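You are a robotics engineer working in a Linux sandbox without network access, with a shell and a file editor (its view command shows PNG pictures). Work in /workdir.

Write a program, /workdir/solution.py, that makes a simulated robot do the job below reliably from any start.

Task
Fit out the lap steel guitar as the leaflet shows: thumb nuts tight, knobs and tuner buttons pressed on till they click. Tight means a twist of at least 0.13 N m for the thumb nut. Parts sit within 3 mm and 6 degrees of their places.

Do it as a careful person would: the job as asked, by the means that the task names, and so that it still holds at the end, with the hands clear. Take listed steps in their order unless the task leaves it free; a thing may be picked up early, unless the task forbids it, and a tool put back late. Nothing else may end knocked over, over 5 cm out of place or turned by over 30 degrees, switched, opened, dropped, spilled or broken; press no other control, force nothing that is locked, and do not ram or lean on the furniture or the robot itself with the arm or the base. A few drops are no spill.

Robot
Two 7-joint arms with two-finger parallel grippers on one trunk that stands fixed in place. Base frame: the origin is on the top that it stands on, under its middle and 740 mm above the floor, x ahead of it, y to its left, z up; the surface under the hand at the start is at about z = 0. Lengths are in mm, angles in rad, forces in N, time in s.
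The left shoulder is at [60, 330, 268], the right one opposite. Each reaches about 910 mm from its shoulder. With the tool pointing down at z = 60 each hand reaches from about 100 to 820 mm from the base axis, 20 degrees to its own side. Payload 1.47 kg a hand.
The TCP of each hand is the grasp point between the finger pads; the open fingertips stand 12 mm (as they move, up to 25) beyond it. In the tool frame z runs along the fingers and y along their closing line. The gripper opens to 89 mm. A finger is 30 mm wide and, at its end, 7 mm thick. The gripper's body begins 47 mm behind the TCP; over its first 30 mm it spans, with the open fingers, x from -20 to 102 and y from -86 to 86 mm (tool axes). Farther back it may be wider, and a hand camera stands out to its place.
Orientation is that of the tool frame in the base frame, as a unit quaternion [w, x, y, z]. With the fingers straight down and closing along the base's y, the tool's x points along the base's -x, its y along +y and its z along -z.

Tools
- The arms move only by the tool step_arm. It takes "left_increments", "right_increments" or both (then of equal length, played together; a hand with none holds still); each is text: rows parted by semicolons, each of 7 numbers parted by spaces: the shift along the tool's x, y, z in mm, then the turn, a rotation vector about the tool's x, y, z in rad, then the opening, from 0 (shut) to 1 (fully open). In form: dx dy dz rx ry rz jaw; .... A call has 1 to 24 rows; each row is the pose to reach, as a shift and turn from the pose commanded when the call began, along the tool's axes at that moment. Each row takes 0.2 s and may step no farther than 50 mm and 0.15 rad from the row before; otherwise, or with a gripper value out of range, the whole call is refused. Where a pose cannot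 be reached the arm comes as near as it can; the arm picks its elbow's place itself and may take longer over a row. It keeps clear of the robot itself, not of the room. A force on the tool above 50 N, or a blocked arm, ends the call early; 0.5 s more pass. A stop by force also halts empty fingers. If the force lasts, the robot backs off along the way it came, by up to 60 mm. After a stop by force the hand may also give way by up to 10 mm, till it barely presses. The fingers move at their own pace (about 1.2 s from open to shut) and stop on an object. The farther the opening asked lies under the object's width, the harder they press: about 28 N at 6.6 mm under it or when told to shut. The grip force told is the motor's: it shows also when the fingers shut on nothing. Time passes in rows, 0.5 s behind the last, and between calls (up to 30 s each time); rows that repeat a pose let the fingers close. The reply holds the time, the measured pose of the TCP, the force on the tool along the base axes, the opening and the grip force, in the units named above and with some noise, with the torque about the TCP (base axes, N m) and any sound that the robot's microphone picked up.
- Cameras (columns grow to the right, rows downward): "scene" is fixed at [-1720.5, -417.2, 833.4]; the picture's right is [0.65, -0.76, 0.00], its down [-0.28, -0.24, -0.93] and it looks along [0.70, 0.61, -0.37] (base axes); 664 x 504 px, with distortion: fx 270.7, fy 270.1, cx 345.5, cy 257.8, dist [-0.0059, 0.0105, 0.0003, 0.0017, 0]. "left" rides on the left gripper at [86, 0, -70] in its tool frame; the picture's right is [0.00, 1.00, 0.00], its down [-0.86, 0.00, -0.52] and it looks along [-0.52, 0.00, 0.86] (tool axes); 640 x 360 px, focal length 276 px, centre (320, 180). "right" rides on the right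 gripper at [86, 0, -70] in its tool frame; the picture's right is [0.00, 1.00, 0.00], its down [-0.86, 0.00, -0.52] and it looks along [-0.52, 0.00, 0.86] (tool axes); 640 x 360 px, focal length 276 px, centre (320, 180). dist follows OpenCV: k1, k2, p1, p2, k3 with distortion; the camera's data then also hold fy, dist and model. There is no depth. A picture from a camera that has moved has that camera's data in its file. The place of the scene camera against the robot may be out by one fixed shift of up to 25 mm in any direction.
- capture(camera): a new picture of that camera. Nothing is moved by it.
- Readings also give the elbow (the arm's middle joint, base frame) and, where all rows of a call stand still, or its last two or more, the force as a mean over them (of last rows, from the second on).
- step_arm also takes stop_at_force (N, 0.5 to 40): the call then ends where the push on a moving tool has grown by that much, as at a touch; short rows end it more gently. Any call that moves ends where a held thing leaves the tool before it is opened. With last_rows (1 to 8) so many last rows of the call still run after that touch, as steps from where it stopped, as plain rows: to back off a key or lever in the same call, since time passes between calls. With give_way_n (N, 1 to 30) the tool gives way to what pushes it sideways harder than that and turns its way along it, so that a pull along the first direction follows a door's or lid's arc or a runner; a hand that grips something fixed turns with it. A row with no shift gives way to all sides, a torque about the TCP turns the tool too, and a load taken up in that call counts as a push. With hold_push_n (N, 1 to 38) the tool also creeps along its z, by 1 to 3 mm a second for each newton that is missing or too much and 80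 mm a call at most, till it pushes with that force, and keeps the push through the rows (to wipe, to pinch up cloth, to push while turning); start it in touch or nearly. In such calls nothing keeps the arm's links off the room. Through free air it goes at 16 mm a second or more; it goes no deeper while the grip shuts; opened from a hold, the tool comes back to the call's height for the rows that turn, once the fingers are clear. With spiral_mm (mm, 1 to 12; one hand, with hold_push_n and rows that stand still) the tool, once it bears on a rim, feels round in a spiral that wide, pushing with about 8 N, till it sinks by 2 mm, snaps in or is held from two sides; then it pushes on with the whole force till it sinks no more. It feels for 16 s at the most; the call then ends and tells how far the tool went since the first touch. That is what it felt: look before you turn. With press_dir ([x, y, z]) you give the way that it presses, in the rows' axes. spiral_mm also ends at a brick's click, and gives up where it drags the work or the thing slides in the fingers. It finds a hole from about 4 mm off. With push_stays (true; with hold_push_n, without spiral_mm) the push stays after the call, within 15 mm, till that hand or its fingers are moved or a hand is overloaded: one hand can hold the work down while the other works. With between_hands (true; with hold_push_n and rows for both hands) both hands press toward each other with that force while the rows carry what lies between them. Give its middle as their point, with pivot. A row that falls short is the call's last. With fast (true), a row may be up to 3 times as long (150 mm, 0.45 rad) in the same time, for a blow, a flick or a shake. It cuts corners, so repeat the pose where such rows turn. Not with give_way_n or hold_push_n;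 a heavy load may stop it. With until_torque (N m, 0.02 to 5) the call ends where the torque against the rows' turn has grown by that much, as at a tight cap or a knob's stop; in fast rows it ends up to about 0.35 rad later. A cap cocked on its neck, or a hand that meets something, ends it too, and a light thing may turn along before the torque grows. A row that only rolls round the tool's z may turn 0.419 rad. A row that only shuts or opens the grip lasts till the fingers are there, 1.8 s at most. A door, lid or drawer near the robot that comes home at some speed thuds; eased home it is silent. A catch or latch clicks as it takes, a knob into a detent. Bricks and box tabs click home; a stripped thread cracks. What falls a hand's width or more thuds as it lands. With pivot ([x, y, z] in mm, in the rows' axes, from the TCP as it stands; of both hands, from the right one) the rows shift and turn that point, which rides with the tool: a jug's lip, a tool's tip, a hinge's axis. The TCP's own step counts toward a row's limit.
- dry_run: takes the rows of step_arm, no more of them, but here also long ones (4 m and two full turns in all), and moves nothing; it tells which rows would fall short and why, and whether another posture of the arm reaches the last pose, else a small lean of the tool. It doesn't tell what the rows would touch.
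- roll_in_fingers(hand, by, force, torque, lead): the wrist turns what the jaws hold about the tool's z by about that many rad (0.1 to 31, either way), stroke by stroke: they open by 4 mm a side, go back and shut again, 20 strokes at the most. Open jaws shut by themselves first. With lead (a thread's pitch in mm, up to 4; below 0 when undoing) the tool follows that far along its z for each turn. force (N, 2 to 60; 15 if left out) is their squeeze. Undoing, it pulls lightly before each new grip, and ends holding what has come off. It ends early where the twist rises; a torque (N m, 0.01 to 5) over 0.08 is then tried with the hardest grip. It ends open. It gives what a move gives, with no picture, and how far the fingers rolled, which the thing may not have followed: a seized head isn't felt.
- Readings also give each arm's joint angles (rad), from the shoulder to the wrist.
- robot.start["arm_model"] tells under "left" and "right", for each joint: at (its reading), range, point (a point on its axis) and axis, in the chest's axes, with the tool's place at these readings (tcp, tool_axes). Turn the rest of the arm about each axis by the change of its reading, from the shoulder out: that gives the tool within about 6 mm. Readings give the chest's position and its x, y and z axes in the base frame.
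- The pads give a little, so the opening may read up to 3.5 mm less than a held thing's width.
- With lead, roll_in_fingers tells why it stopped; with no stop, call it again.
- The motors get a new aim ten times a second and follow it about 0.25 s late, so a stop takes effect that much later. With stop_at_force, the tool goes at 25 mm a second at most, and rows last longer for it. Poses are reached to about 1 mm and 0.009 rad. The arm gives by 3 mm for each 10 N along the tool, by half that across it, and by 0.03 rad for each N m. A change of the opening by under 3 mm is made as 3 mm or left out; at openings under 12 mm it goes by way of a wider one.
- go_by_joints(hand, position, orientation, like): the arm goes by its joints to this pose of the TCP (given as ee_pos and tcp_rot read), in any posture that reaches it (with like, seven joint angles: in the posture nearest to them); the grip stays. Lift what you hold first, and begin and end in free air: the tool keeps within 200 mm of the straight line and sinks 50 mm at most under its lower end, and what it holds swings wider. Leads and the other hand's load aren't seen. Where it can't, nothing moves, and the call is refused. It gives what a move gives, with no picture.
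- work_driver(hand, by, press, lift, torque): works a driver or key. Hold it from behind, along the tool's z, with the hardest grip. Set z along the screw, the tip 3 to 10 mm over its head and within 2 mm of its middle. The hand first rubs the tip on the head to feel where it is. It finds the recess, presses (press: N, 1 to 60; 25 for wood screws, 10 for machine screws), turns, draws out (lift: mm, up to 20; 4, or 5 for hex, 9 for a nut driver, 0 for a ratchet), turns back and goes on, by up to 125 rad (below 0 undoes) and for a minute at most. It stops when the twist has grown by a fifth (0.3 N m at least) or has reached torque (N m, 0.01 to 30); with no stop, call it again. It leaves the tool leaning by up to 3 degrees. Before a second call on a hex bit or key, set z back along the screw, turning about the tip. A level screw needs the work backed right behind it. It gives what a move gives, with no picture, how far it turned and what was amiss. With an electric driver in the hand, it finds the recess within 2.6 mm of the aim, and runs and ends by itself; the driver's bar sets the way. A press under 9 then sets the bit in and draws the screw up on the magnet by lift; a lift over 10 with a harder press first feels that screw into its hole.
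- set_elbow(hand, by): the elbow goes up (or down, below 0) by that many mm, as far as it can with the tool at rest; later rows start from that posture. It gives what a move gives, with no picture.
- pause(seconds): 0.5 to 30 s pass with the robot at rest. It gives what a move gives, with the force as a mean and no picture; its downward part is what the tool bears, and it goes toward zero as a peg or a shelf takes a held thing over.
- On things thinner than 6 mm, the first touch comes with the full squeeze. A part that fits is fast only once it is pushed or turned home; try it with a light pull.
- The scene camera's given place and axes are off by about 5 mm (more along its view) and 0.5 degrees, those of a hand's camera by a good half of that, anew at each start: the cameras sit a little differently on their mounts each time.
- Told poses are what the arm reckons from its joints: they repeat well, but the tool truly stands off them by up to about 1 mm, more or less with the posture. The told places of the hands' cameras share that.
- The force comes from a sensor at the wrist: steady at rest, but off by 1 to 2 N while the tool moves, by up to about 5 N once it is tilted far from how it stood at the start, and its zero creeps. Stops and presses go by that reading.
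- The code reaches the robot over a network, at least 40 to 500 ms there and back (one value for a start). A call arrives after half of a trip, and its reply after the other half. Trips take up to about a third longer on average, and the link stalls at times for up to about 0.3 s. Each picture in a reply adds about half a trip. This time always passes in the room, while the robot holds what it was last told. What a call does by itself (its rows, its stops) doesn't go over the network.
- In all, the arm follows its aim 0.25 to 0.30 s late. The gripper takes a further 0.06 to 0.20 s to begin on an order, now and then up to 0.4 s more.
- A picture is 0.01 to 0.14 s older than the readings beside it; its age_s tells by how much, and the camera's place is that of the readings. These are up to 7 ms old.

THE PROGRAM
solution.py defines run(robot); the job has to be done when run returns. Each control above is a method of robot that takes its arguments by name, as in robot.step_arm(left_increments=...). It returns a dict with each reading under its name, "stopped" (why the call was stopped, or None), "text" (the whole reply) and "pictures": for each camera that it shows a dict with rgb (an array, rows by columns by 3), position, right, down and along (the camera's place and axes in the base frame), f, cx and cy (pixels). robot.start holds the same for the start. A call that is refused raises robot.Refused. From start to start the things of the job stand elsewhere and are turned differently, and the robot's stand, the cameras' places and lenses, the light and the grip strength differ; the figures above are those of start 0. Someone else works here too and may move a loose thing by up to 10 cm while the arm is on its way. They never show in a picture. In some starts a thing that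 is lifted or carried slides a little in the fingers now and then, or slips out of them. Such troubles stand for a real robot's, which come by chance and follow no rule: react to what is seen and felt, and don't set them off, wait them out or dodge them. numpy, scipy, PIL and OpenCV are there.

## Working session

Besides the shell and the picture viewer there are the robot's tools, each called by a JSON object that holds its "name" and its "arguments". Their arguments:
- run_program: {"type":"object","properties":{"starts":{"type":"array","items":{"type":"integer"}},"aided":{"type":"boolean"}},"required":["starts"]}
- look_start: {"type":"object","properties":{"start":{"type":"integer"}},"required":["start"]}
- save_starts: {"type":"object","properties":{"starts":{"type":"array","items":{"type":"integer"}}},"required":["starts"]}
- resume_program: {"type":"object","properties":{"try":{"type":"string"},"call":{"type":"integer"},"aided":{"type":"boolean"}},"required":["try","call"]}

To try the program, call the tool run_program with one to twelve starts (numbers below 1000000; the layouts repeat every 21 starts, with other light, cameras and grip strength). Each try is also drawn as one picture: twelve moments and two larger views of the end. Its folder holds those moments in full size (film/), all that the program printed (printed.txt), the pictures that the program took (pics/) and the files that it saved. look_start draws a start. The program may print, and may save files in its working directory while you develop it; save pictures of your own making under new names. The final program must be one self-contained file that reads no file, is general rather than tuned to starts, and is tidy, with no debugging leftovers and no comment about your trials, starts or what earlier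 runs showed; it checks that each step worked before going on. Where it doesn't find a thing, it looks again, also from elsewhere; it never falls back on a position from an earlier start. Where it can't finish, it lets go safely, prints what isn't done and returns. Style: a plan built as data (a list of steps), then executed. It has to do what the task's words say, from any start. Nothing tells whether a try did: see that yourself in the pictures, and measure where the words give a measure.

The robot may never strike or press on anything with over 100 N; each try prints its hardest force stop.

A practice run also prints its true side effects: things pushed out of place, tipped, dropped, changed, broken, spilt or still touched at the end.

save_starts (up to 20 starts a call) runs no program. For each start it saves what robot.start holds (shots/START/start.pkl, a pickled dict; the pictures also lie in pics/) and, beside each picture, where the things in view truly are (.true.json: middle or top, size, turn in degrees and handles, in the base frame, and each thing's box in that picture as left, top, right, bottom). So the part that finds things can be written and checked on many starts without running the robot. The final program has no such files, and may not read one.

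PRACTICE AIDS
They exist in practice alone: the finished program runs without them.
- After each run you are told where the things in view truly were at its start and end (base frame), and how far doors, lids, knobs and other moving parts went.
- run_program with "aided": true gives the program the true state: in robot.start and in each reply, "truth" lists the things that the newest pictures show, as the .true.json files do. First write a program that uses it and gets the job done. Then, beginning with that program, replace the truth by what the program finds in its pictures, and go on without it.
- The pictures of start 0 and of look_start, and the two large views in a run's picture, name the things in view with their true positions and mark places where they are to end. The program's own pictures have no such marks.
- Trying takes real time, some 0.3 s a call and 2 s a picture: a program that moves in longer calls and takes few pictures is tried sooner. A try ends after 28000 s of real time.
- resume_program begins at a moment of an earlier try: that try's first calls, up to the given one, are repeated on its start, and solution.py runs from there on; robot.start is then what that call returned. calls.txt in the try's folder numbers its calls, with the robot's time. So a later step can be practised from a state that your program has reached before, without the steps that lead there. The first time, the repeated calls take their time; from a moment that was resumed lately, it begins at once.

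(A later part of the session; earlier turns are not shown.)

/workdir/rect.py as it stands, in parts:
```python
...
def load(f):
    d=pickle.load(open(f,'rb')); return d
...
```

View /workdir/v/a.png

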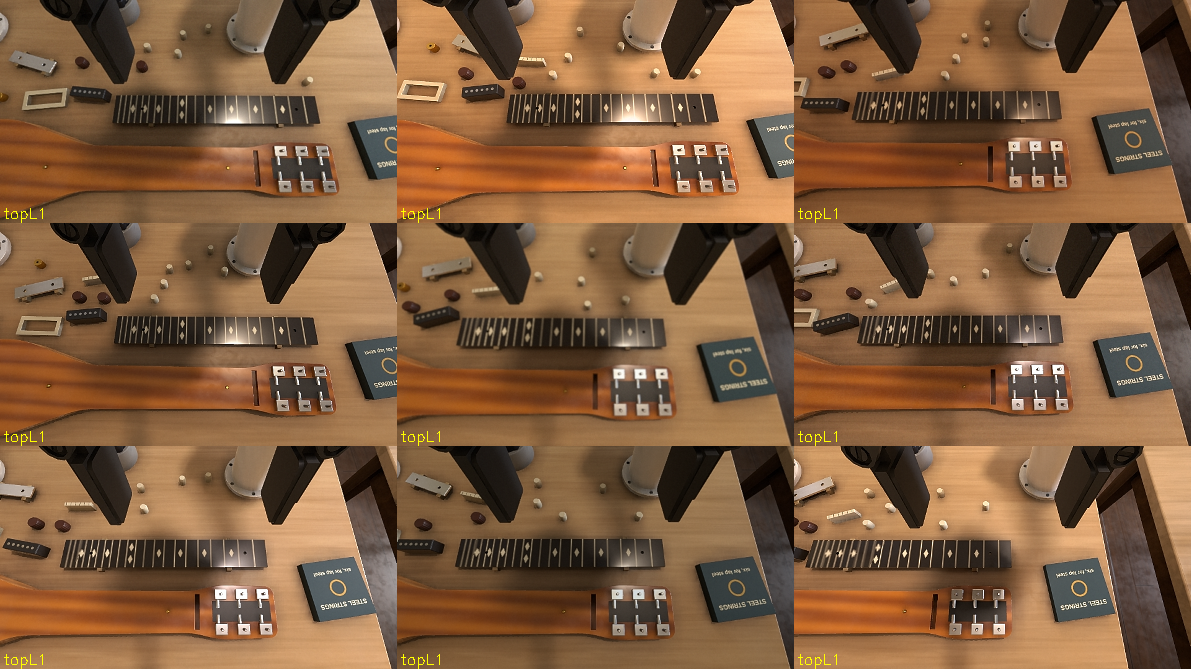

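```bash
cd /workdir; ls; cat lib0.py
```

```text
ba.py
body.py
data
edge0.py
geo1.npy
geo1.py
geo2.pkl
geo2.py
kin0.py
layouts.py
lib0.py
mont.py
pics
pl.py
rect.py
runs
shots
solution.py
start0
t.py
v
import numpy as np, cv2, json, pickle, math, time
from scipy.spatial.transform import Rotation as Rot
np.set_printoptions(suppress=True,precision=2,linewidth=170)
def quat_R(q): return Rot.from_quat([q[1],q[2],q[3],q[0]]).as_matrix()
def R_quat(R):
    q=Rot.from_matrix(R).as_quat(); return [float(q[3]),float(q[0]),float(q[1]),float(q[2])]
DOWN=np.diag([-1.,1.,-1.])
def rot(i,a):
    c,s=math.cos(a),math.sin(a)
    return np.array([[[1,0,0],[0,c,-s],[0,s,c]],[[c,0,s],[0,1,0],[-s,0,c]],[[c,-s,0],[s,c,0],[0,0,1]]][i],float)
def Rz(a): return rot(2,math.radians(a))
def Ry(a): return rot(1,math.radians(a))
def Rx(a): return rot(0,math.radians(a))
def ori(yaw=0,tilt=0): return Rz(yaw)@Ry(tilt)@DOWN
def lean(az,ang): return Rot.from_rotvec(math.radians(ang)*np.array([-math.sin(math.radians(az)),math.cos(math.radians(az)),0])).as_matrix()
SGN={'left':-1,'right':1}
LINK=np.array([[0,0,0],[0,0,0],[0,0,293],[52.5,0,0],[-77.5,0,342.5],[0,0,0],[-76,0,97],[0,0,149.8]],float)
LO=np.array([-3.054,-2.024,-3.054,-0.052,-3.054,-1.658,-3.054]); HI=np.array([3.054,2.059,3.054,3.159,3.054,3.106,3.054])
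def fk(side,q):
    s=SGN[side]; p=np.array([60.,-330*s,268.]); R=np.eye(3); P=[];A=[];Rs=[]
    for i in range(7):
        p=p+R@LINK[i]; P.append(p)
        A.append(R[:,1] if i%2 else s*R[:,2]); R=R@(rot(1,q[i]) if i%2 else rot(2,s*q[i])); Rs.append(R)
    return p+R@LINK[7],R@np.diag([-1.,-1,1]),np.array(P),np.array(A),Rs
def ik(side,p,R,q0,fix=None,it=40):
    q=np.array(q0,float)
    for _ in range(it):
        t,T,P,A,_r=fk(side,q)
        e=np.r_[(p-t)/300,Rot.from_matrix(R@T.T).as_rotvec()]
        if np.abs(e).max()<1e-4: return q
        J=np.vstack([np.cross(A,t-P).T/300,A.T])
        if fix is not None: J[:,fix]=0
        d=J.T@np.linalg.solve(J@J.T+1e-3*np.eye(6),e); q+=d*min(1,0.5/np.abs(d).max())
    return None
def posture(side,p,R,q3=0.):
    s=SGN[side]; p=np.array(p,float); w=p-247*R[:,2]; az=math.atan2(w[1]+330*s,w[0]-60)
    q7=(s*(az-math.atan2(R[1,0],R[0,0]))+math.pi)%(2*math.pi)-math.pi
    q=ik(side,p,R,[s*az-q3*0.8,-0.2,q3,2.2,0,1.1,q7],fix=2)
    if q is None: return None
    q=(q+math.pi)%(2*math.pi)-math.pi
    return q if (q>LO).all() and (q<HI).all() else None
class Budget(Exception): pass
class Bot:
    def __init__(s,robot,calls=600,secs=900):
        s.robot=robot; s.r=robot.start; s.n=0; s.calls=calls; s.end=time.time()+secs
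    def call(s,name,**kw):
        s.n+=1
        if s.n>s.calls or time.time()>s.end: raise Budget()
        r=getattr(s.robot,name)(**kw)
        if 'left_ee_pos' in r: s.r=r
        return r
def short(r): return ' | '.join(l for l in r['text'].split('\n') if not l.split(':')[0].startswith(('left_','right_','chest','time')) and 'allow a turn' not in l and 'head pan' not in l)
class Arm:
    def __init__(s,bot,side):
        s.bot,s.side=bot,side; s.jaw=1.0; s.cp,s.cR=s.p,s.R
    def g(s,k): return np.array(s.bot.r[s.side+'_'+k],float)
    p=property(lambda s:s.g('ee_pos')); R=property(lambda s:quat_R(s.g('tcp_rot'))); q=property(lambda s:s.g('joint angles'))
    def text(s,poses):
        return ';'.join(' '.join('%.4f'%v for v in [*(s.cR.T@(np.array(p)-s.cp)),*Rot.from_matrix(s.cR.T@R).as_rotvec(),j]) for p,R,j in poses)
    def rows(s,poses,**kw):
        r=s.bot.call('step_arm',**{s.side+'_increments':s.text(poses)},**kw); s.jaw=poses[-1][2]
        if r['stopped'] or 'out of reach' in r['text'] or 'hold_push_n' in kw: s.cp,s.cR=s.p,s.R
        else: s.cp,s.cR=np.array(poses[-1][0],float),poses[-1][1]
        return r
    def move(s,p,R=None,jaw=None,step=40,hold=0,**kw):
        jaw=s.jaw if jaw is None else jaw; R=s.cR if R is None else R
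        d=np.array(p,float)-s.cp; w=Rot.from_matrix(s.cR.T@R).as_rotvec()
        n=max(1,math.ceil(max(np.linalg.norm(d)/step,np.linalg.norm(w)/0.14)))
        poses=[(s.cp+d*i/n,s.cR@Rot.from_rotvec(w*i/n).as_matrix(),jaw) for i in range(1,n+1)]
        poses+=poses[-1:]*hold
        for i in range(0,len(poses),24):
            r=s.rows(poses[i:i+24],**kw)
            if r['stopped'] or 'out of reach' in r['text']:
                if 'changed by as much' not in r['text']: print('move:',short(r)[:200])
                break
        return r
    def go(s,p,R,q3=0.):
        q=posture(s.side,p,R,q3); kw={} if q is None else {'like':[float(v) for v in q]}
        try: r=s.bot.call('go_by_joints',hand=s.side,position=[float(v) for v in p],orientation=R_quat(R),**kw)
        except s.bot.robot.Refused as e: print('go refused',s.side,p,q,e); return None
        s.cp,s.cR=np.array(p,float),R
        if q is None or np.abs(q-s.q).max()>0.15 or short(r): print('go',s.side,np.array(p),q,s.q,short(r))
        return r
    def dry(s,poses):
        return s.bot.call('dry_run',**{s.side+'_increments':s.text(poses)})['text']
    def snap(s,name=None):
        r=s.bot.call('capture',camera=s.side); pic=r['pictures'][s.side]
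        if name:
            pickle.dump({'pic':pic,'truth':r.get('truth'),'p':s.p,'R':s.R,'q':s.q,'side':s.side,'opening':float(s.g('opening'))},open(name+'.pkl','wb'))
            cv2.imwrite(name+'.png',pic['rgb'][:,:,::-1])
        return r
```

```bash
cd /workdir; cat edge0.py; echo ------; cat ba.py; echo ------; cat pl.py; echo -----; cat layouts.py
```

```text
import numpy as np,cv2,pickle,math
from scipy.spatial.transform import Rotation as Rot
from lib0 import rot,quat_R
UP=np.array([0,0,1.])
# edge rows: point(3) tangent(3) normalA(3) normalB(3) silhouette-only(1)
def line(a,b,na=UP,nb=UP,sil=0,n=None,gap=2.0):
    a,b=np.array(a,float),np.array(b,float); L=np.linalg.norm(b-a); n=n or max(1,round(L/gap))
    t=(np.arange(n)+.5)/n
    return np.hstack([a+t[:,None]*(b-a),np.tile(np.r_[(b-a)/L,na,nb,sil],(n,1))])
def frame(x,y,z,sx,sy,n=(None,None),side=0):
    E=[]
    for s in(-1,1):
        E.append(line([x-sx/2*.9,y+s*sy/2,z],[x+sx/2*.9,y+s*sy/2,z],*([[0,s,0]]*2 if side else [UP,UP]),n=n[0]))
        E.append(line([x+s*sx/2,y-sy/2*.9,z],[x+s*sx/2,y+sy/2*.9,z],*([[s,0,0]]*2 if side else [UP,UP]),n=n[1]))
    return np.vstack(E)
def ring(x,y,z,r,n=12,side=0):
    a=(np.arange(n)+.5)*2*np.pi/n; c,s,o=np.cos(a),np.sin(a),np.zeros(n)
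    N=np.stack([c,s,o],1) if side else np.tile(UP,(n,1))
    return np.hstack([np.stack([x+r*c,y+r*s,o+z,-s,c,o],1),N,N,o[:,None]])
def barrel(x,y,z0,z1,r,m=3,n=32):
    E=[]
    for k in range(n):
        a=2*np.pi*k/n; f=lambda b:[np.cos(b),np.sin(b),0]
        E.append(line([x+r*np.cos(a),y+r*np.sin(a),z0],[x+r*np.cos(a),y+r*np.sin(a),z1],f(a-np.pi/n),f(a+np.pi/n),1,n=m))
    return np.vstack(E)
class V:
    def __init__(s,f):
        d=pickle.load(open(f,'rb')); p=d['pic']; s.name=f; s.d=d; s.rgb=p['rgb']; s.C=np.array(p['position']); s.f=p['f']
        s.R=Rot.from_matrix(np.array([p['right'],p['down'],p['along']]).T).as_matrix(); s.side=d.get('side') or ('left' if 'L' in f.split('/')[-1] else 'right')
        s.im=cv2.GaussianBlur(np.sqrt(s.rgb.astype('f4')+6),(0,0),0.6)
        m=np.zeros((360,640),'u1')
        for sg in(1,-1): cv2.fillPoly(m,[np.int32([(320+sg*a,b) for a,b in[(100,222),(160,222),(290,360),(130,360),(85,290)]])],1)
        s.mask=m
    def cam(s,mount): return s.C+s.R@mount[:3], s.R@Rot.from_rotvec(mount[3:6]).as_matrix()
def proj(P,C,R,f,k=0):
    D=(P-C)@R; n=D[:,:2]/np.maximum(D[:,2:],1); return n*(1+k*(n**2).sum(1,keepdims=True))*f+[319.5,179.5]
def match(v,E,C,R,f,rng,k=0):
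    d=C-E[:,:3]; a=(E[:,6:9]*d).sum(1)>0; b=(E[:,9:12]*d).sum(1)>0
    u=proj(E[:,:3],C,R,f,k); t=proj(E[:,:3]+.1*E[:,3:6],C,R,f,k)-u; tl=np.linalg.norm(t,axis=1); t/=tl[:,None]+1e-9
    ok=np.where(E[:,12]>0,a!=b,a|b)&(u[:,0]>8)&(u[:,0]<631)&(u[:,1]>8)&(u[:,1]<351)&(tl>0.04)
    i=np.flatnonzero(ok); i=i[v.mask[u[i,1].astype(int),u[i,0].astype(int)]==0]
    if not len(i): return i,np.zeros((0,2)),np.zeros((0,2)),np.zeros(0)
    u,t=u[i],t[i]; n=np.stack([-t[:,1],t[:,0]],1); s=np.arange(-rng-1,rng+1.01,.25)
    pr=0
    for o in(-.7,0,.7):
        q=(u[:,None]+n[:,None]*s[None,:,None]+t[:,None]*o).astype('f4'); pr=pr+cv2.remap(v.im,q[...,0],q[...,1],cv2.INTER_CUBIC)/3
    g=np.linalg.norm(pr[:,6:]-pr[:,:-6],axis=2); s=s[3:-3]
    pk=(g[:,1:-1]>=g[:,2:])&(g[:,1:-1]>g[:,:-2]); sc=np.where(pk,g[:,1:-1]*np.exp(-.5*(s[1:-1]/rng)**2),0); j=sc.argmax(1)+1; r=np.arange(len(j))
    den=2*g[r,j]-g[r,j-1]-g[r,j+1]; off=s[j]+.25*np.clip(.5*(g[r,j+1]-g[r,j-1])/np.maximum(den,1e-6),-1,1)
    w=np.where(sc.max(1)>0,g[r,j]**2/(g[r,j]**2+0.8**2),0)
    return i,n,u+n*off[:,None],w
def solve(views,world,cam,x,sig,rngs,x0=None,verbose=False):
    x=np.array(x,float); x0=x.copy() if x0 is None else x0; sig=np.array(sig,float)
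    for rng in rngs:
        E=world(x); M=[match(v,E,*cam(v,x)[:3],rng,*cam(v,x)[3:]) for v in views]
        def res(x):
            P=world(x)[:,:3]
            return np.concatenate([((proj(P[i],*cam(v,x))-q)*n).sum(1) for v,(i,n,q,w) in zip(views,M)])
        w=np.concatenate([m[3] for m in M]); r=res(x); J=np.zeros((len(r),len(x)))
        for k in range(len(x)):
            h=min(sig[k],1)*1e-3; y=x.copy(); y[k]+=h; J[:,k]=(res(y)-r)/h
        d=np.zeros(len(x))
        for _ in range(5):
            e=r+J@d; W=w/(1+(e/(0.2*rng+.1))**2)/0.5**2
            H=J.T@(W[:,None]*J)+np.diag(sig**-2); d=-np.linalg.solve(H,J.T@(W*r)+(x-x0)/sig**2)
        x+=d; e=r+J@d
    if verbose: print('n',len(e),'median px',np.median(np.abs(e[w>.5])).round(3),'inl',((np.abs(e)<.7)*w).mean().round(2))
    return x
def draw(v,E,C,R,f,k=0,S=3):
    i,n,q,w=match(v,E,C,R,f,2,k); im=cv2.resize(v.rgb[:,:,::-1],None,fx=S,fy=S,interpolation=cv2.INTER_CUBIC)
    for u in proj(E[i,:3],C,R,f,k): cv2.circle(im,tuple(np.int32((u+.5)*S)),1,(0,255,0),-1)
    return im
------
from edge0 import *
import glob,json
np.set_printoptions(suppress=True,precision=2,linewidth=170)
def field(v):
    gx,gy=[cv2.Sobel(v.im,-1,*o)/8 for o in((1,0),(0,1))]
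    a,b,c=(gx*gx).sum(2),(gy*gy).sum(2),(gx*gy).sum(2); d=a+b+0.35**2
    return (a-b)/d*(1-v.mask),2*c/d*(1-v.mask)
def coarse(v,E,span=5):
    A,B=field(v); C,R=v.cam(v.m); i,n,q,w=match(v,E,C,R,v.f,2)
    if len(i)<20: return
    c2,s2=n[:,0]**2-n[:,1]**2,2*n[:,0]*n[:,1]; best=(-9,None)
    for dz in np.arange(-6,6.1,1.5):
        u=proj(E[i,:3],C+R[:,2]*dz,R,v.f); z=((E[i,:3]-C)@R)[:,2]
        g=np.arange(-span,span+.1,.5); D=np.stack(np.meshgrid(g,g),-1).reshape(-1,2)
        U=np.rint(u[None]-D[:,None]*v.f/z[None,:,None]).astype(int); x=U[...,0].clip(0,639); y=U[...,1].clip(0,359)
        s=(A[y,x]*c2+B[y,x]*s2).mean(1); k=s.argmax()
        if s[k]>best[0]: best=(s[k],np.r_[D[k],dz])
    v.m[:3]+=best[1]; v.sc=best[0]
def ba(views,model,G,rngs,gsig=2,vs=(0.6,0.003),fixed=(),mount0=None):
    K=list(G); g=np.array([G[k] for k in K],float); g0=g.copy(); groups=sorted({v.grp for v in views}); ng=len(K)
    gs=np.array([1e-4 if k in fixed else gsig for k in K],float)
    Ms=np.array([3,3,5,.007,.007,.007]); Vs=np.array([vs[0]]*3+[vs[1]]*3); N=ng+6*len(groups)+6*len(views)
    mount={k:np.mean([v.m for v in views if v.grp==k],0) for k in groups}
    for rng in rngs:
        E=model(dict(zip(K,g))); dE=np.stack([(model(dict(zip(K,g+1e-3*np.eye(ng)[k])))[:,:3]-E[:,:3])/1e-3 for k in range(ng)],-1)
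        H=np.zeros((N,N)); b=np.zeros(N); al=[]
        for iv,v in enumerate(views):
            Ev=E.copy(); Ev[:,:3]+=v.off; C,R=v.cam(v.m); i,n,q,w=match(v,Ev,C,R,v.f,rng); P=Ev[i,:3]
            f=lambda P,m:((proj(P,*v.cam(m),v.f)-q)*n).sum(1)
            r=f(P,v.m); Jp=np.stack([(f(P+1e-3*e,v.m)-r)/1e-3 for e in np.eye(3)],1); Jm=np.stack([(f(P,v.m+1e-5*e)-r)/1e-5 for e in np.eye(6)],1)
            J=np.hstack([np.einsum('ij,ijk->ik',Jp,dE[i]),Jm]); W=w/(1+(r/(0.25*rng+.1))**2)/.5**2; al.append(np.abs(r[w>.5]))
            iv6=ng+6*len(groups)+6*iv+np.arange(6); ig=ng+6*groups.index(v.grp)+np.arange(6); ix=np.r_[np.arange(ng),iv6]
            H[np.ix_(ix,ix)]+=J.T@(W[:,None]*J); b[ix]+=J.T@(W*r)
            e=v.m-mount[v.grp]; H[iv6,iv6]+=Vs**-2; H[ig,ig]+=Vs**-2; H[iv6,ig]-=Vs**-2; H[ig,iv6]-=Vs**-2; b[iv6]+=e/Vs**2; b[ig]-=e/Vs**2
        for j,k in enumerate(groups):
            ig=ng+6*j+np.arange(6); H[ig,ig]+=Ms**-2; b[ig]+=mount[k]/Ms**2
        H[np.arange(ng),np.arange(ng)]+=gs**-2; b[:ng]+=(g-g0)/gs**2
        d=-np.linalg.solve(H,b); g+=d[:ng]
        for j,k in enumerate(groups): mount[k]=mount[k]+d[ng+6*j:ng+6*j+6]
        for iv,v in enumerate(views): v.m=v.m+d[ng+6*len(groups)+6*iv:][:6]
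    print('median px',np.median(np.concatenate(al)).round(3),'view dev',np.std([v.m-mount[v.grp] for v in views],0)*[1,1,1,57.3,57.3,57.3])
    return {k:round(float(x),2) for k,x in zip(K,g)},mount
def bodyat(s):
    from layouts import layout
    return np.array([t for t in layout(s) if t['name']=='fretboard'][0]['centre'])+[112,-180,-15]
------
import pickle,numpy as np,cv2
from scipy.spatial.transform import Rotation as Rot
G,M,_=pickle.load(open('geo2.pkl','rb'))
def plane(f,O,U,W,us,ws,s=2.6,st=0,g=20):
    d=pickle.load(open(f,'rb')); pic=d['pic']; m=M[(st,d['side'])]
    R=np.array([pic['right'],pic['down'],pic['along']]).T; C=pic['position']+R@m[:3]; R=R@Rot.from_rotvec(m[3:]).as_matrix()
    u=np.arange(us[0],us[1],1/s); w=np.arange(ws[1],ws[0],-1/s)
    D=(np.array(O)+u[None,:,None]*np.array(U)+w[:,None,None]*np.array(W)-C)@R
    a=319.5+pic['f']*D[...,0]/D[...,2]; b=179.5+pic['f']*D[...,1]/D[...,2]
    im=cv2.remap(pic['rgb'][:,:,::-1].copy(),a.astype('f4'),b.astype('f4'),cv2.INTER_CUBIC)
    im=(255*(im/255)**.7).astype('u1'); o=im.copy()
    for k in range(-400,1000,g):
        if us[0]<k<us[1]: x=int((k-us[0])*s); cv2.line(o,(x,0),(x,im.shape[0]),(255,255,0),1)
        if ws[0]<k<ws[1]: y=int((ws[1]-k)*s); cv2.line(o,(0,y),(im.shape[1],y),(255,255,0),1)
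    im=cv2.addWeighted(im,.75,o,.25,0)
    for k in range(-400,1000,g*2):
        if us[0]<k<us[1]: cv2.putText(im,str(k),(int((k-us[0])*s)-8,10),0,.35,(0,0,255),1)
        if ws[0]<k<ws[1]: cv2.putText(im,str(k),(0,int((ws[1]-k)*s)+3),0,.35,(0,0,255),1)
    return im
def stack(rows):
    rows=[np.hstack([np.pad(i,((0,max(j.shape[0] for j in r)-i.shape[0]),(0,2),(0,0))) for i in r]) for r in rows]; w=max(r.shape[1] for r in rows)
    return np.vstack([np.pad(r,((0,2),(0,w-r.shape[1]),(0,0))) for r in rows])
if __name__=='__main__':
  X,Y,Z=np.eye(3)
  a=plane('data/0/topR1.pkl',[372,55,40],Y,X,(-400,0),(-100,100),1.6); b=plane('data/0/topL1.pkl',[372,55,40],Y,X,(0,400),(-100,100),1.6)
  c=plane('runs/011_start0/f5.pkl',[260,235,12],Y,X,(-150,150),(-50,50),2.4); d=plane('runs/020_start0/knob0.pkl',[118,-142,12],[.407,-.914,0],[.914,.407,0],(-60,60),(-50,50),2.4)
  e=plane('runs/013_start0/h5.pkl',[0,0,0],[.367,.93,0],Z,(-90,90),(-10,260),1.5); f=plane('data/0/topL2.pkl',[0,0,105],Y,X,(-80,80),(-60,120),2.2);g=plane('data/0/topR1.pkl',[0,0,105],Y,X,(-80,80),(-60,120),2.2);h=plane('data/0/topL1.pkl',[0,0,105],Y,X,(-80,80),(-60,120),2.2)
  cv2.imwrite('v/a.png',stack([[a,b],[c,d],[e,f,g,h]]))
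-----
import pickle,glob,numpy as np,json
def layout(s):
    T={}
    for f in sorted(glob.glob(f'data/{s}/*.pkl')):
        for t in pickle.load(open(f,'rb'))['truth']: T[(t['name'],tuple(t['centre']))]=t
    for f in glob.glob(f'shots/{s}/pics/*.true.json'):
        for t in json.load(open(f))['things']: T[(t['name'],tuple(t['centre']))]=t
    return list(T.values())
if __name__=='__main__':
  for s in range(20):
    L=[t for t in layout(s) if t['name'] in('fretboard','bone nut bar','pickup','pickup surround','control plate','bridge','thumb nut','control knob','tuner button')]
    h=[]
    for t in L:
        x,y,_=t['centre']; d=min(np.hypot(x-60,y-330),np.hypot(x-60,y+330)); e=np.hypot(x,y)
        if d<135 or e<115: h.append('%s(%d,%d)%s%d'%(t['name'].split()[-1][:4],x,y,'B' if d<135 else 'P',d if d<135 else e))
    P=np.array([t['centre'][:2] for t in L if t['size'][0]==t['size'][1]]); D=np.linalg.norm(P[:,None]-P,axis=2)+999*np.eye(len(P))
    print(s,len(L),int(D.min()),' '.join(h))
```

```bash
cd /workdir; cat body.py; ls runs; ls data/0; ls runs/012_start0
```

```text
def tip(w):
    y=35.465-(88.9-w)/2; return 12+math.sqrt(55**2-y*y)-42.04
def rep(a,r,tag):
    s=short(r); s=s.replace('the force on the tool changed by as much as was asked; the commanded pose now lies on the row\'s line, as far along as the tool got','touch')
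    print(tag,'t',r.get('time'),'p',a.p,'F',a.g('wrist_force'),'Tz',a.g('ft_torque')[2],'op',a.g('opening'),'|',s[:400])
def run(robot):
    B=Bot(robot,400,1200); L=Arm(B,'left'); R=Arm(B,'right')
    b=np.array([372,55.])
    def pick(a,n,xy,Rm,w,zg,m=16):
        t=tip(w); o=min(1,(w+m)/88.8); p=np.r_[xy,zg]-Rm[:,2]*t; u=-Rm[:,2]*[1.6,1.6,1]; u/=np.linalg.norm(u)
        a.go(p+u*100,Rm); d=a.dry([(p+u*k,Rm,o) for k in range(90,-1,-10)])
        if 'every row' not in d: print(n,d[:300])
        a.move(p+u*30,jaw=o,hold=3); a.snap(n+'0'); a.move(p,step=5,stop_at_force=5)
        r=a.move(a.cp,jaw=0); rep(a,r,n+' shut'); a.snap(n+'1')
        a.move(p+u*100,step=15); return p-np.r_[xy,0],o
    def show(a,n,name,to):
        r=a.snap(n+'4'); print('   ',[(t['centre'],t['yaw'],t['tilt'],t['foot_top_z']) for t in r['truth'] if t['name'] in(name,'lap steel body') and np.hypot(*(np.array(t['centre'][:2])-(to if t['name']==name else b)))<30])
    def relay(a,n,xy,az,ang,w,zg,to,name):
        Rm=ori(180+az,-ang); h,o=pick(a,n,xy,Rm,w,zg,10); p=np.r_[to,0]+h
        a.go(p+[0,0,100],Rm); a.move(p+[0,0,8]); r=a.move(p-[0,0,4],step=1.5,stop_at_force=3); rep(a,r,n+' down %.1f'%(a.p[2]-h[2]))
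        a.move(a.cp,jaw=o); a.move(p+[0,0,100]); show(a,n,name,to)
    def job(a,n,xy,yaw,w,zg,to,yaw2,ztop,zlow,push=0,name=None,seat=None):
        h,o=pick(a,n,xy,ori(yaw),w,zg); h=h[2]; to=b+to
        a.go([*to,130],ori(yaw2)); a.move([*to,ztop+h+3],hold=2); a.snap(n+'2')
        r=a.move([*to,zlow+h],step=1.5,stop_at_force=3); rep(a,r,n+' touch bottom=%.1f'%(a.p[2]-h))
        if seat and a.p[2]-h>seat:
            r=a.move(a.cp,hold=3,hold_push_n=8,spiral_mm=4); rep(a,r,n+' spiral bottom=%.1f'%(a.p[2]-h))
        if name=='thumb nut':
            for k in range(3):
                r=B.call('roll_in_fingers',hand=a.side,by=31,force=15,torque=0.2,lead=0.8); rep(a,r,n+' roll'); a.cp,a.cR=a.p,a.R; a.jaw=o; a.snap(n+'r%d'%k)
                if 'twist' in r['text']: break
        a.move(a.cp,jaw=o)
        if push:
            top=a.p[2]-h+push; a.move([*a.cp[:2],top+25+6]); a.move(a.cp,jaw=0); r=a.move([*a.cp[:2],top+20],step=1.5,stop_at_force=3); rep(a,r,n+' top=%.1f'%(a.p[2]-25))
            for k in range(10):
                F=a.g('wrist_force'); r=a.move(a.cp+[F[0]*.25-.8*(k==0),F[1]*.25,-2.2],hold=1); rep(a,r,n+' push top=%.1f'%(a.p[2]-25)); print('     cmd-p',a.cp-a.p)
                if 'heard' in r['text'] or a.g('wrist_force')[2]>34: break
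        a.move([*to,130]); show(a,n,name,to)
    R.go([250,-560,260],ori(130)); L.go([250,560,260],ori(230))
    job(R,'bri',(259,-269),181,84,3,(0,-337),270,60,38,name='bridge',seat=43)
    relay(R,'n1',(212,-254),30,15,18,6,(190,-100),'thumb nut')
    job(R,'nut',(190,-100),180,18,7,(-30,-337),180,60,45,name='thumb nut')
    relay(R,'n2',(213,-318),5,15,18,6,(190,-100),'thumb nut')
    job(R,'nut2',(190,-100),180,18,6,(30+1,-337),180,60,45,name='thumb nut')
    job(R,'plate',(118,-142),114,28,12.5,(64,-247),90,56-12,38-12,name='control plate')
    job(R,'knob',(172,26),180,23,8,(64,-217),180,56,38,push=18,name='control knob')
002_start1
003_start0
004_start0
005_start10
005_start17
005_start19
005_start3
005_start7
006_start3
007_start3
008_start0
008_start1
008_start2
008_start3
008_start4
008_start5
009_start10
009_start11
009_start4
009_start5
009_start6
009_start7
009_start8
009_start9
010_start12
010_start13
010_start14
010_start15
010_start16
010_start17
010_start18
010_start19
011_start0
012_start0
013_start0
014_start0
015_start0
016_start0
017_start0
018_start0
019_start0
020_start0
calL0.pkl
calL0.png
calL1.pkl
calL1.png
calL2.pkl
calL2.png
calR0.pkl
calR0.png
calR1.pkl
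calR1.png
calR2.pkl
calR2.png
calls.txt
film
film.png
pics
printed.txt
solution.py
topL0.pkl
topL0.png
topL1.pkl
topL1.png
topL2.pkl
topL2.png
topR0.pkl
topR0.png
topR1.pkl
topR1.png
topR2.pkl
topR2.png
bar0.pkl
bar0.png
bar1.pkl
bar1.png
bar2.pkl
bar2.png
bar3.pkl
bar3.png
bar4.pkl
bar4.png
bri0.pkl
bri0.png
bri1.pkl
bri1.png
bri2.pkl
bri2.png
bri3.pkl
bri3.png
bri4.pkl
bri4.png
but0.pkl
but0.png
but1.pkl
but1.png
but2.pkl
but2.png
but3.pkl
but3.png
but4.pkl
but4.png
calls.txt
film
film.png
knob0.pkl
knob0.png
knob1.pkl
knob1.png
knob2.pkl
knob2.png
knob3.pkl
knob3.png
knob4.pkl
knob4.png
nut0.pkl
nut0.png
nut1.pkl
nut1.png
nut2.pkl
nut2.png
nut3.pkl
nut3.png
nut4.pkl
nut4.png
pick0.pkl
pick0.png
pick1.pkl
pick1.png
pick2.pkl
pick2.png
pick3.pkl
pick3.png
pick4.pkl
pick4.png
pics
plate0.pkl
plate0.png
plate1.pkl
plate1.png
plate2.pkl
plate2.png
plate3.pkl
plate3.png
plate4.pkl
plate4.png
printed.txt
solution.py
sur0.pkl
sur0.png
sur1.pkl
sur1.png
sur2.pkl
sur2.png
sur3.pkl
sur3.png
sur4.pkl
sur4.png
```

```bash
cd /workdir; cat geo2.py; python -c "
import pickle,numpy as np
G,M,_=pickle.load(open('geo2.pkl','rb')); print(G)
d=pickle.load(open('data/0/topR1.pkl','rb')); print(d['pic'].keys()); 
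for t in d['truth']: print(t)
"; cat mont.py
```

```text
from ba import *
exec(open('geo1.py').read().split('K=list(G)')[0].split('linewidth=170)')[1])
G.update(hy=-364,hr=2,sy=-338,sx=30,sr=2.5,py=-273.5,pw=23,pl=71,kx=64.5,k1=-217.5,k2=-277.5,kr=2.8,ny=245.5,b0=271.5,b1=371.5,ty=321.5,tz=50,tr=2.4,kt=56,tip=1.8)
views=[]
for s in range(20):
    fs=sorted(glob.glob(f'data/{s}/cal*.pkl'))+(sorted(glob.glob('runs/004_start0/body*.pkl')) if s==0 else []); off=bodyat(s)
    for f in fs:
        v=V(f); v.off=off; v.grp=(s,v.side); v.m=np.zeros(6); v.sc=0; E=body(G); E[:,:3]+=off; coarse(v,E); views.append(v)
print(np.percentile([v.sc for v in views],[0,10,50,90]))
G,M=ba(views,body,G,[3,3,2,2,2,1.5,1.5,1.5,1.5,1.5,1.5,1.5]); print(G)
A=np.array(list(M.values()))*[1,1,1,57.3,57.3,57.3]; print(A.mean(0),A.std(0)); print(A[:6])
for v in views[:12]+views[-12:]: print(v.name[-22:],(v.m-M[v.grp])*[1,1,1,57.3,57.3,57.3])
pickle.dump((G,M,{v.name:v.m for v in views}),open('geo2.pkl','wb'))
{'zt': 40.14, 'hy': -363.21, 'hs': 10.03, 'hr': 1.98, 'sy': -337.1, 'sx': 30.01, 'sr': 2.55, 'py': -272.83, 'pw': 22.71, 'pl': 70.84, 'kx': 64.12, 'k1': -217.05, 'k2': -277.05, 'kr': 2.83, 'd1': 195.2, 'd2': -114.65, 'dr': 2.74, 'ny': 245.14, 'nw': 8.52, 'nl': 58.6, 'b0': 271.19, 'b1': 371.1, 'bw': 34.0, 'ty': 321.23, 'ts': 36.0, 'tx': 28.03, 'tw': 20.13, 'tl': 17.91, 'tz': 48.18, 'tr': 2.31, 'tt': 60.0, 'st': 60.0, 'kt': 56.32, 'dt': 45.93, 'tip': 1.83}
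dict_keys(['position', 'right', 'down', 'along', 'f', 'cx', 'cy', 'age_s', 'rgb'])
{'name': 'fretboard', 'centre': [260.0, 235.0, 15.0], 'size': [410.0, 58.0, 6.0], 'yaw': -90.0, 'tilt': 0, 'foot_top_z': [12.0, 18.0]}
{'name': 'bone nut bar', 'centre': [128.0, 49.0, 12.0], 'size': [8.0, 58.0, 23.0], 'yaw': 18.0, 'tilt': 0, 'foot_top_z': [0.0, 23.0]}
{'name': 'pickup', 'centre': [246.0, -41.0, 15.0], 'size': [22.0, 70.0, 29.0], 'yaw': -8.0, 'tilt': 0, 'foot_top_z': [0.0, 29.0]}
{'name': 'pickup surround', 'centre': [226.0, -165.0, 5.0], 'size': [42.0, 88.0, 9.0], 'yaw': 6.0, 'tilt': 0, 'foot_top_z': [0.0, 9.0]}
{'name': 'control plate', 'centre': [118.0, -142.0, 14.0], 'size': [104.0, 28.0, 4.0], 'yaw': -66.0, 'tilt': 0, 'foot_top_z': [12.0, 16.0]}
{'name': 'bridge', 'centre': [259.0, -269.0, 9.0], 'size': [26.0, 84.0, 17.0], 'yaw': 1.0, 'tilt': 0, 'foot_top_z': [0.0, 17.0]}
{'name': 'thumb nut', 'centre': [212.0, -254.0, 7.0], 'size': [18.0, 18.0, 14.0], 'yaw': -86.0, 'tilt': 0, 'foot_top_z': [0.0, 14.0]}
{'name': 'thumb nut', 'centre': [213.0, -318.0, 7.0], 'size': [18.0, 18.0, 14.0], 'yaw': -128.0, 'tilt': 0, 'foot_top_z': [0.0, 14.0]}
{'name': 'control knob', 'centre': [172.0, 26.0, 9.0], 'size': [23.0, 23.0, 18.0], 'yaw': -95.0, 'tilt': 0, 'foot_top_z': [0.0, 18.0]}
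{'name': 'control knob', 'centre': [164.0, -33.0, 9.0], 'size': [23.0, 23.0, 18.0], 'yaw': -111.0, 'tilt': 0, 'foot_top_z': [0.0, 18.0]}
{'name': 'tuner button', 'centre': [137.0, 286.0, 10.0], 'size': [16.0, 16.0, 19.0], 'yaw': -89.0, 'tilt': 0, 'foot_top_z': [0.0, 19.0]}
{'name': 'tuner button', 'centre': [155.0, 349.0, 10.0], 'size': [16.0, 16.0, 19.0], 'yaw': -77.0, 'tilt': 0, 'foot_top_z': [0.0, 19.0]}
{'name': 'tuner button', 'centre': [96.0, 159.0, 10.0], 'size': [16.0, 16.0, 19.0], 'yaw': -121.0, 'tilt': 0, 'foot_top_z': [0.0, 19.0]}
{'name': 'tuner button', 'centre': [109.0, 109.0, 10.0], 'size': [16.0, 16.0, 19.0], 'yaw': -88.0, 'tilt': 0, 'foot_top_z': [0.0, 19.0]}
{'name': 'tuner button', 'centre': [193.0, 185.0, 10.0], 'size': [16.0, 16.0, 19.0], 'yaw': -96.0, 'tilt': 0, 'foot_top_z': [0.0, 19.0]}
{'name': 'tuner button', 'centre': [178.0, 85.0, 10.0], 'size': [16.0, 16.0, 19.0], 'yaw': -54.0, 'tilt': 0, 'foot_top_z': [0.0, 19.0]}
import cv2,numpy as np,sys
def mont(files,out,cols=3,scale=1,crop=None,flip=True):
    a=[]
    for f in files:
        im=cv2.imread(f)
        if crop: im=im[crop[1]:crop[3],crop[0]:crop[2]]
        if flip: im=np.ascontiguousarray(im[::-1,::-1])
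        im=cv2.resize(im,None,fx=scale,fy=scale,interpolation=cv2.INTER_CUBIC)
        cv2.putText(im,f.split('/')[-1][:-4],(3,im.shape[0]-5),0,0.5,(0,255,255),1)
        a.append(im)
    while len(a)%cols: a.append(np.zeros_like(a[0]))
    cv2.imwrite(out,np.vstack([np.hstack(a[i:i+cols]) for i in range(0,len(a),cols)]))
```

```bash
cd /workdir; python - <<'E'
import cv2,numpy as np
ims=[cv2.imread(f'data/0/{n}.png') for n in ['topL0','topL1','topL2','topR0','topR1','topR2']]
cv2.imwrite('v/a.png',np.vstack([np.hstack(ims[i:i+2]) for i in (0,2,4)]))
import pickle
for n in ['topL0','topL1','topL2','topR0','topR1','topR2','calL0','calL1','calL2','calR0','calR1','calR2']:
    d=pickle.load(open(f'data/0/{n}.pkl','rb')); print(n,d['p'],np.round(d['pic']['position']),np.round(d['pic']['along'],2))
E
```

```text
topL0 [299.5 480.1 259.7] [363. 492. 351.] [-0.27 -0.05 -0.96]
topL1 [300.2 199.4 260.2] [364. 200. 351.] [-0.28  0.   -0.96]
topL2 [299.9  -0.5 260.1] [364.   0. 351.] [-0.28  0.   -0.96]
topR0 [ 300.6 -500.   260.1] [ 364. -511.  350.] [-0.27  0.05 -0.96]
topR1 [ 299.6 -199.6  259.6] [ 365. -200.  349.] [-0.28  0.   -0.96]
topR2 [300.2 -19.6 259.8] [365. -20. 349.] [-0.28 -0.   -0.96]
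calL0 [371.8 380.  124.9] [458. 380. 196.] [-0.52 -0.   -0.86]
calL1 [371.9 379.7 124.7] [401. 300. 196.] [-0.18  0.48 -0.86]
calL2 [372.  379.8 125. ] [401. 462. 196.] [-0.18 -0.49 -0.86]
calR0 [ 387.4 -233.7  125.2] [ 473. -234.  195.] [-0.52  0.   -0.86]
calR1 [ 386.7 -234.9  125. ] [ 416. -316.  194.] [-0.18  0.49 -0.86]
calR2 [ 387.  -234.9  124.7] [ 416. -154.  194.] [-0.18 -0.49 -0.86]
```

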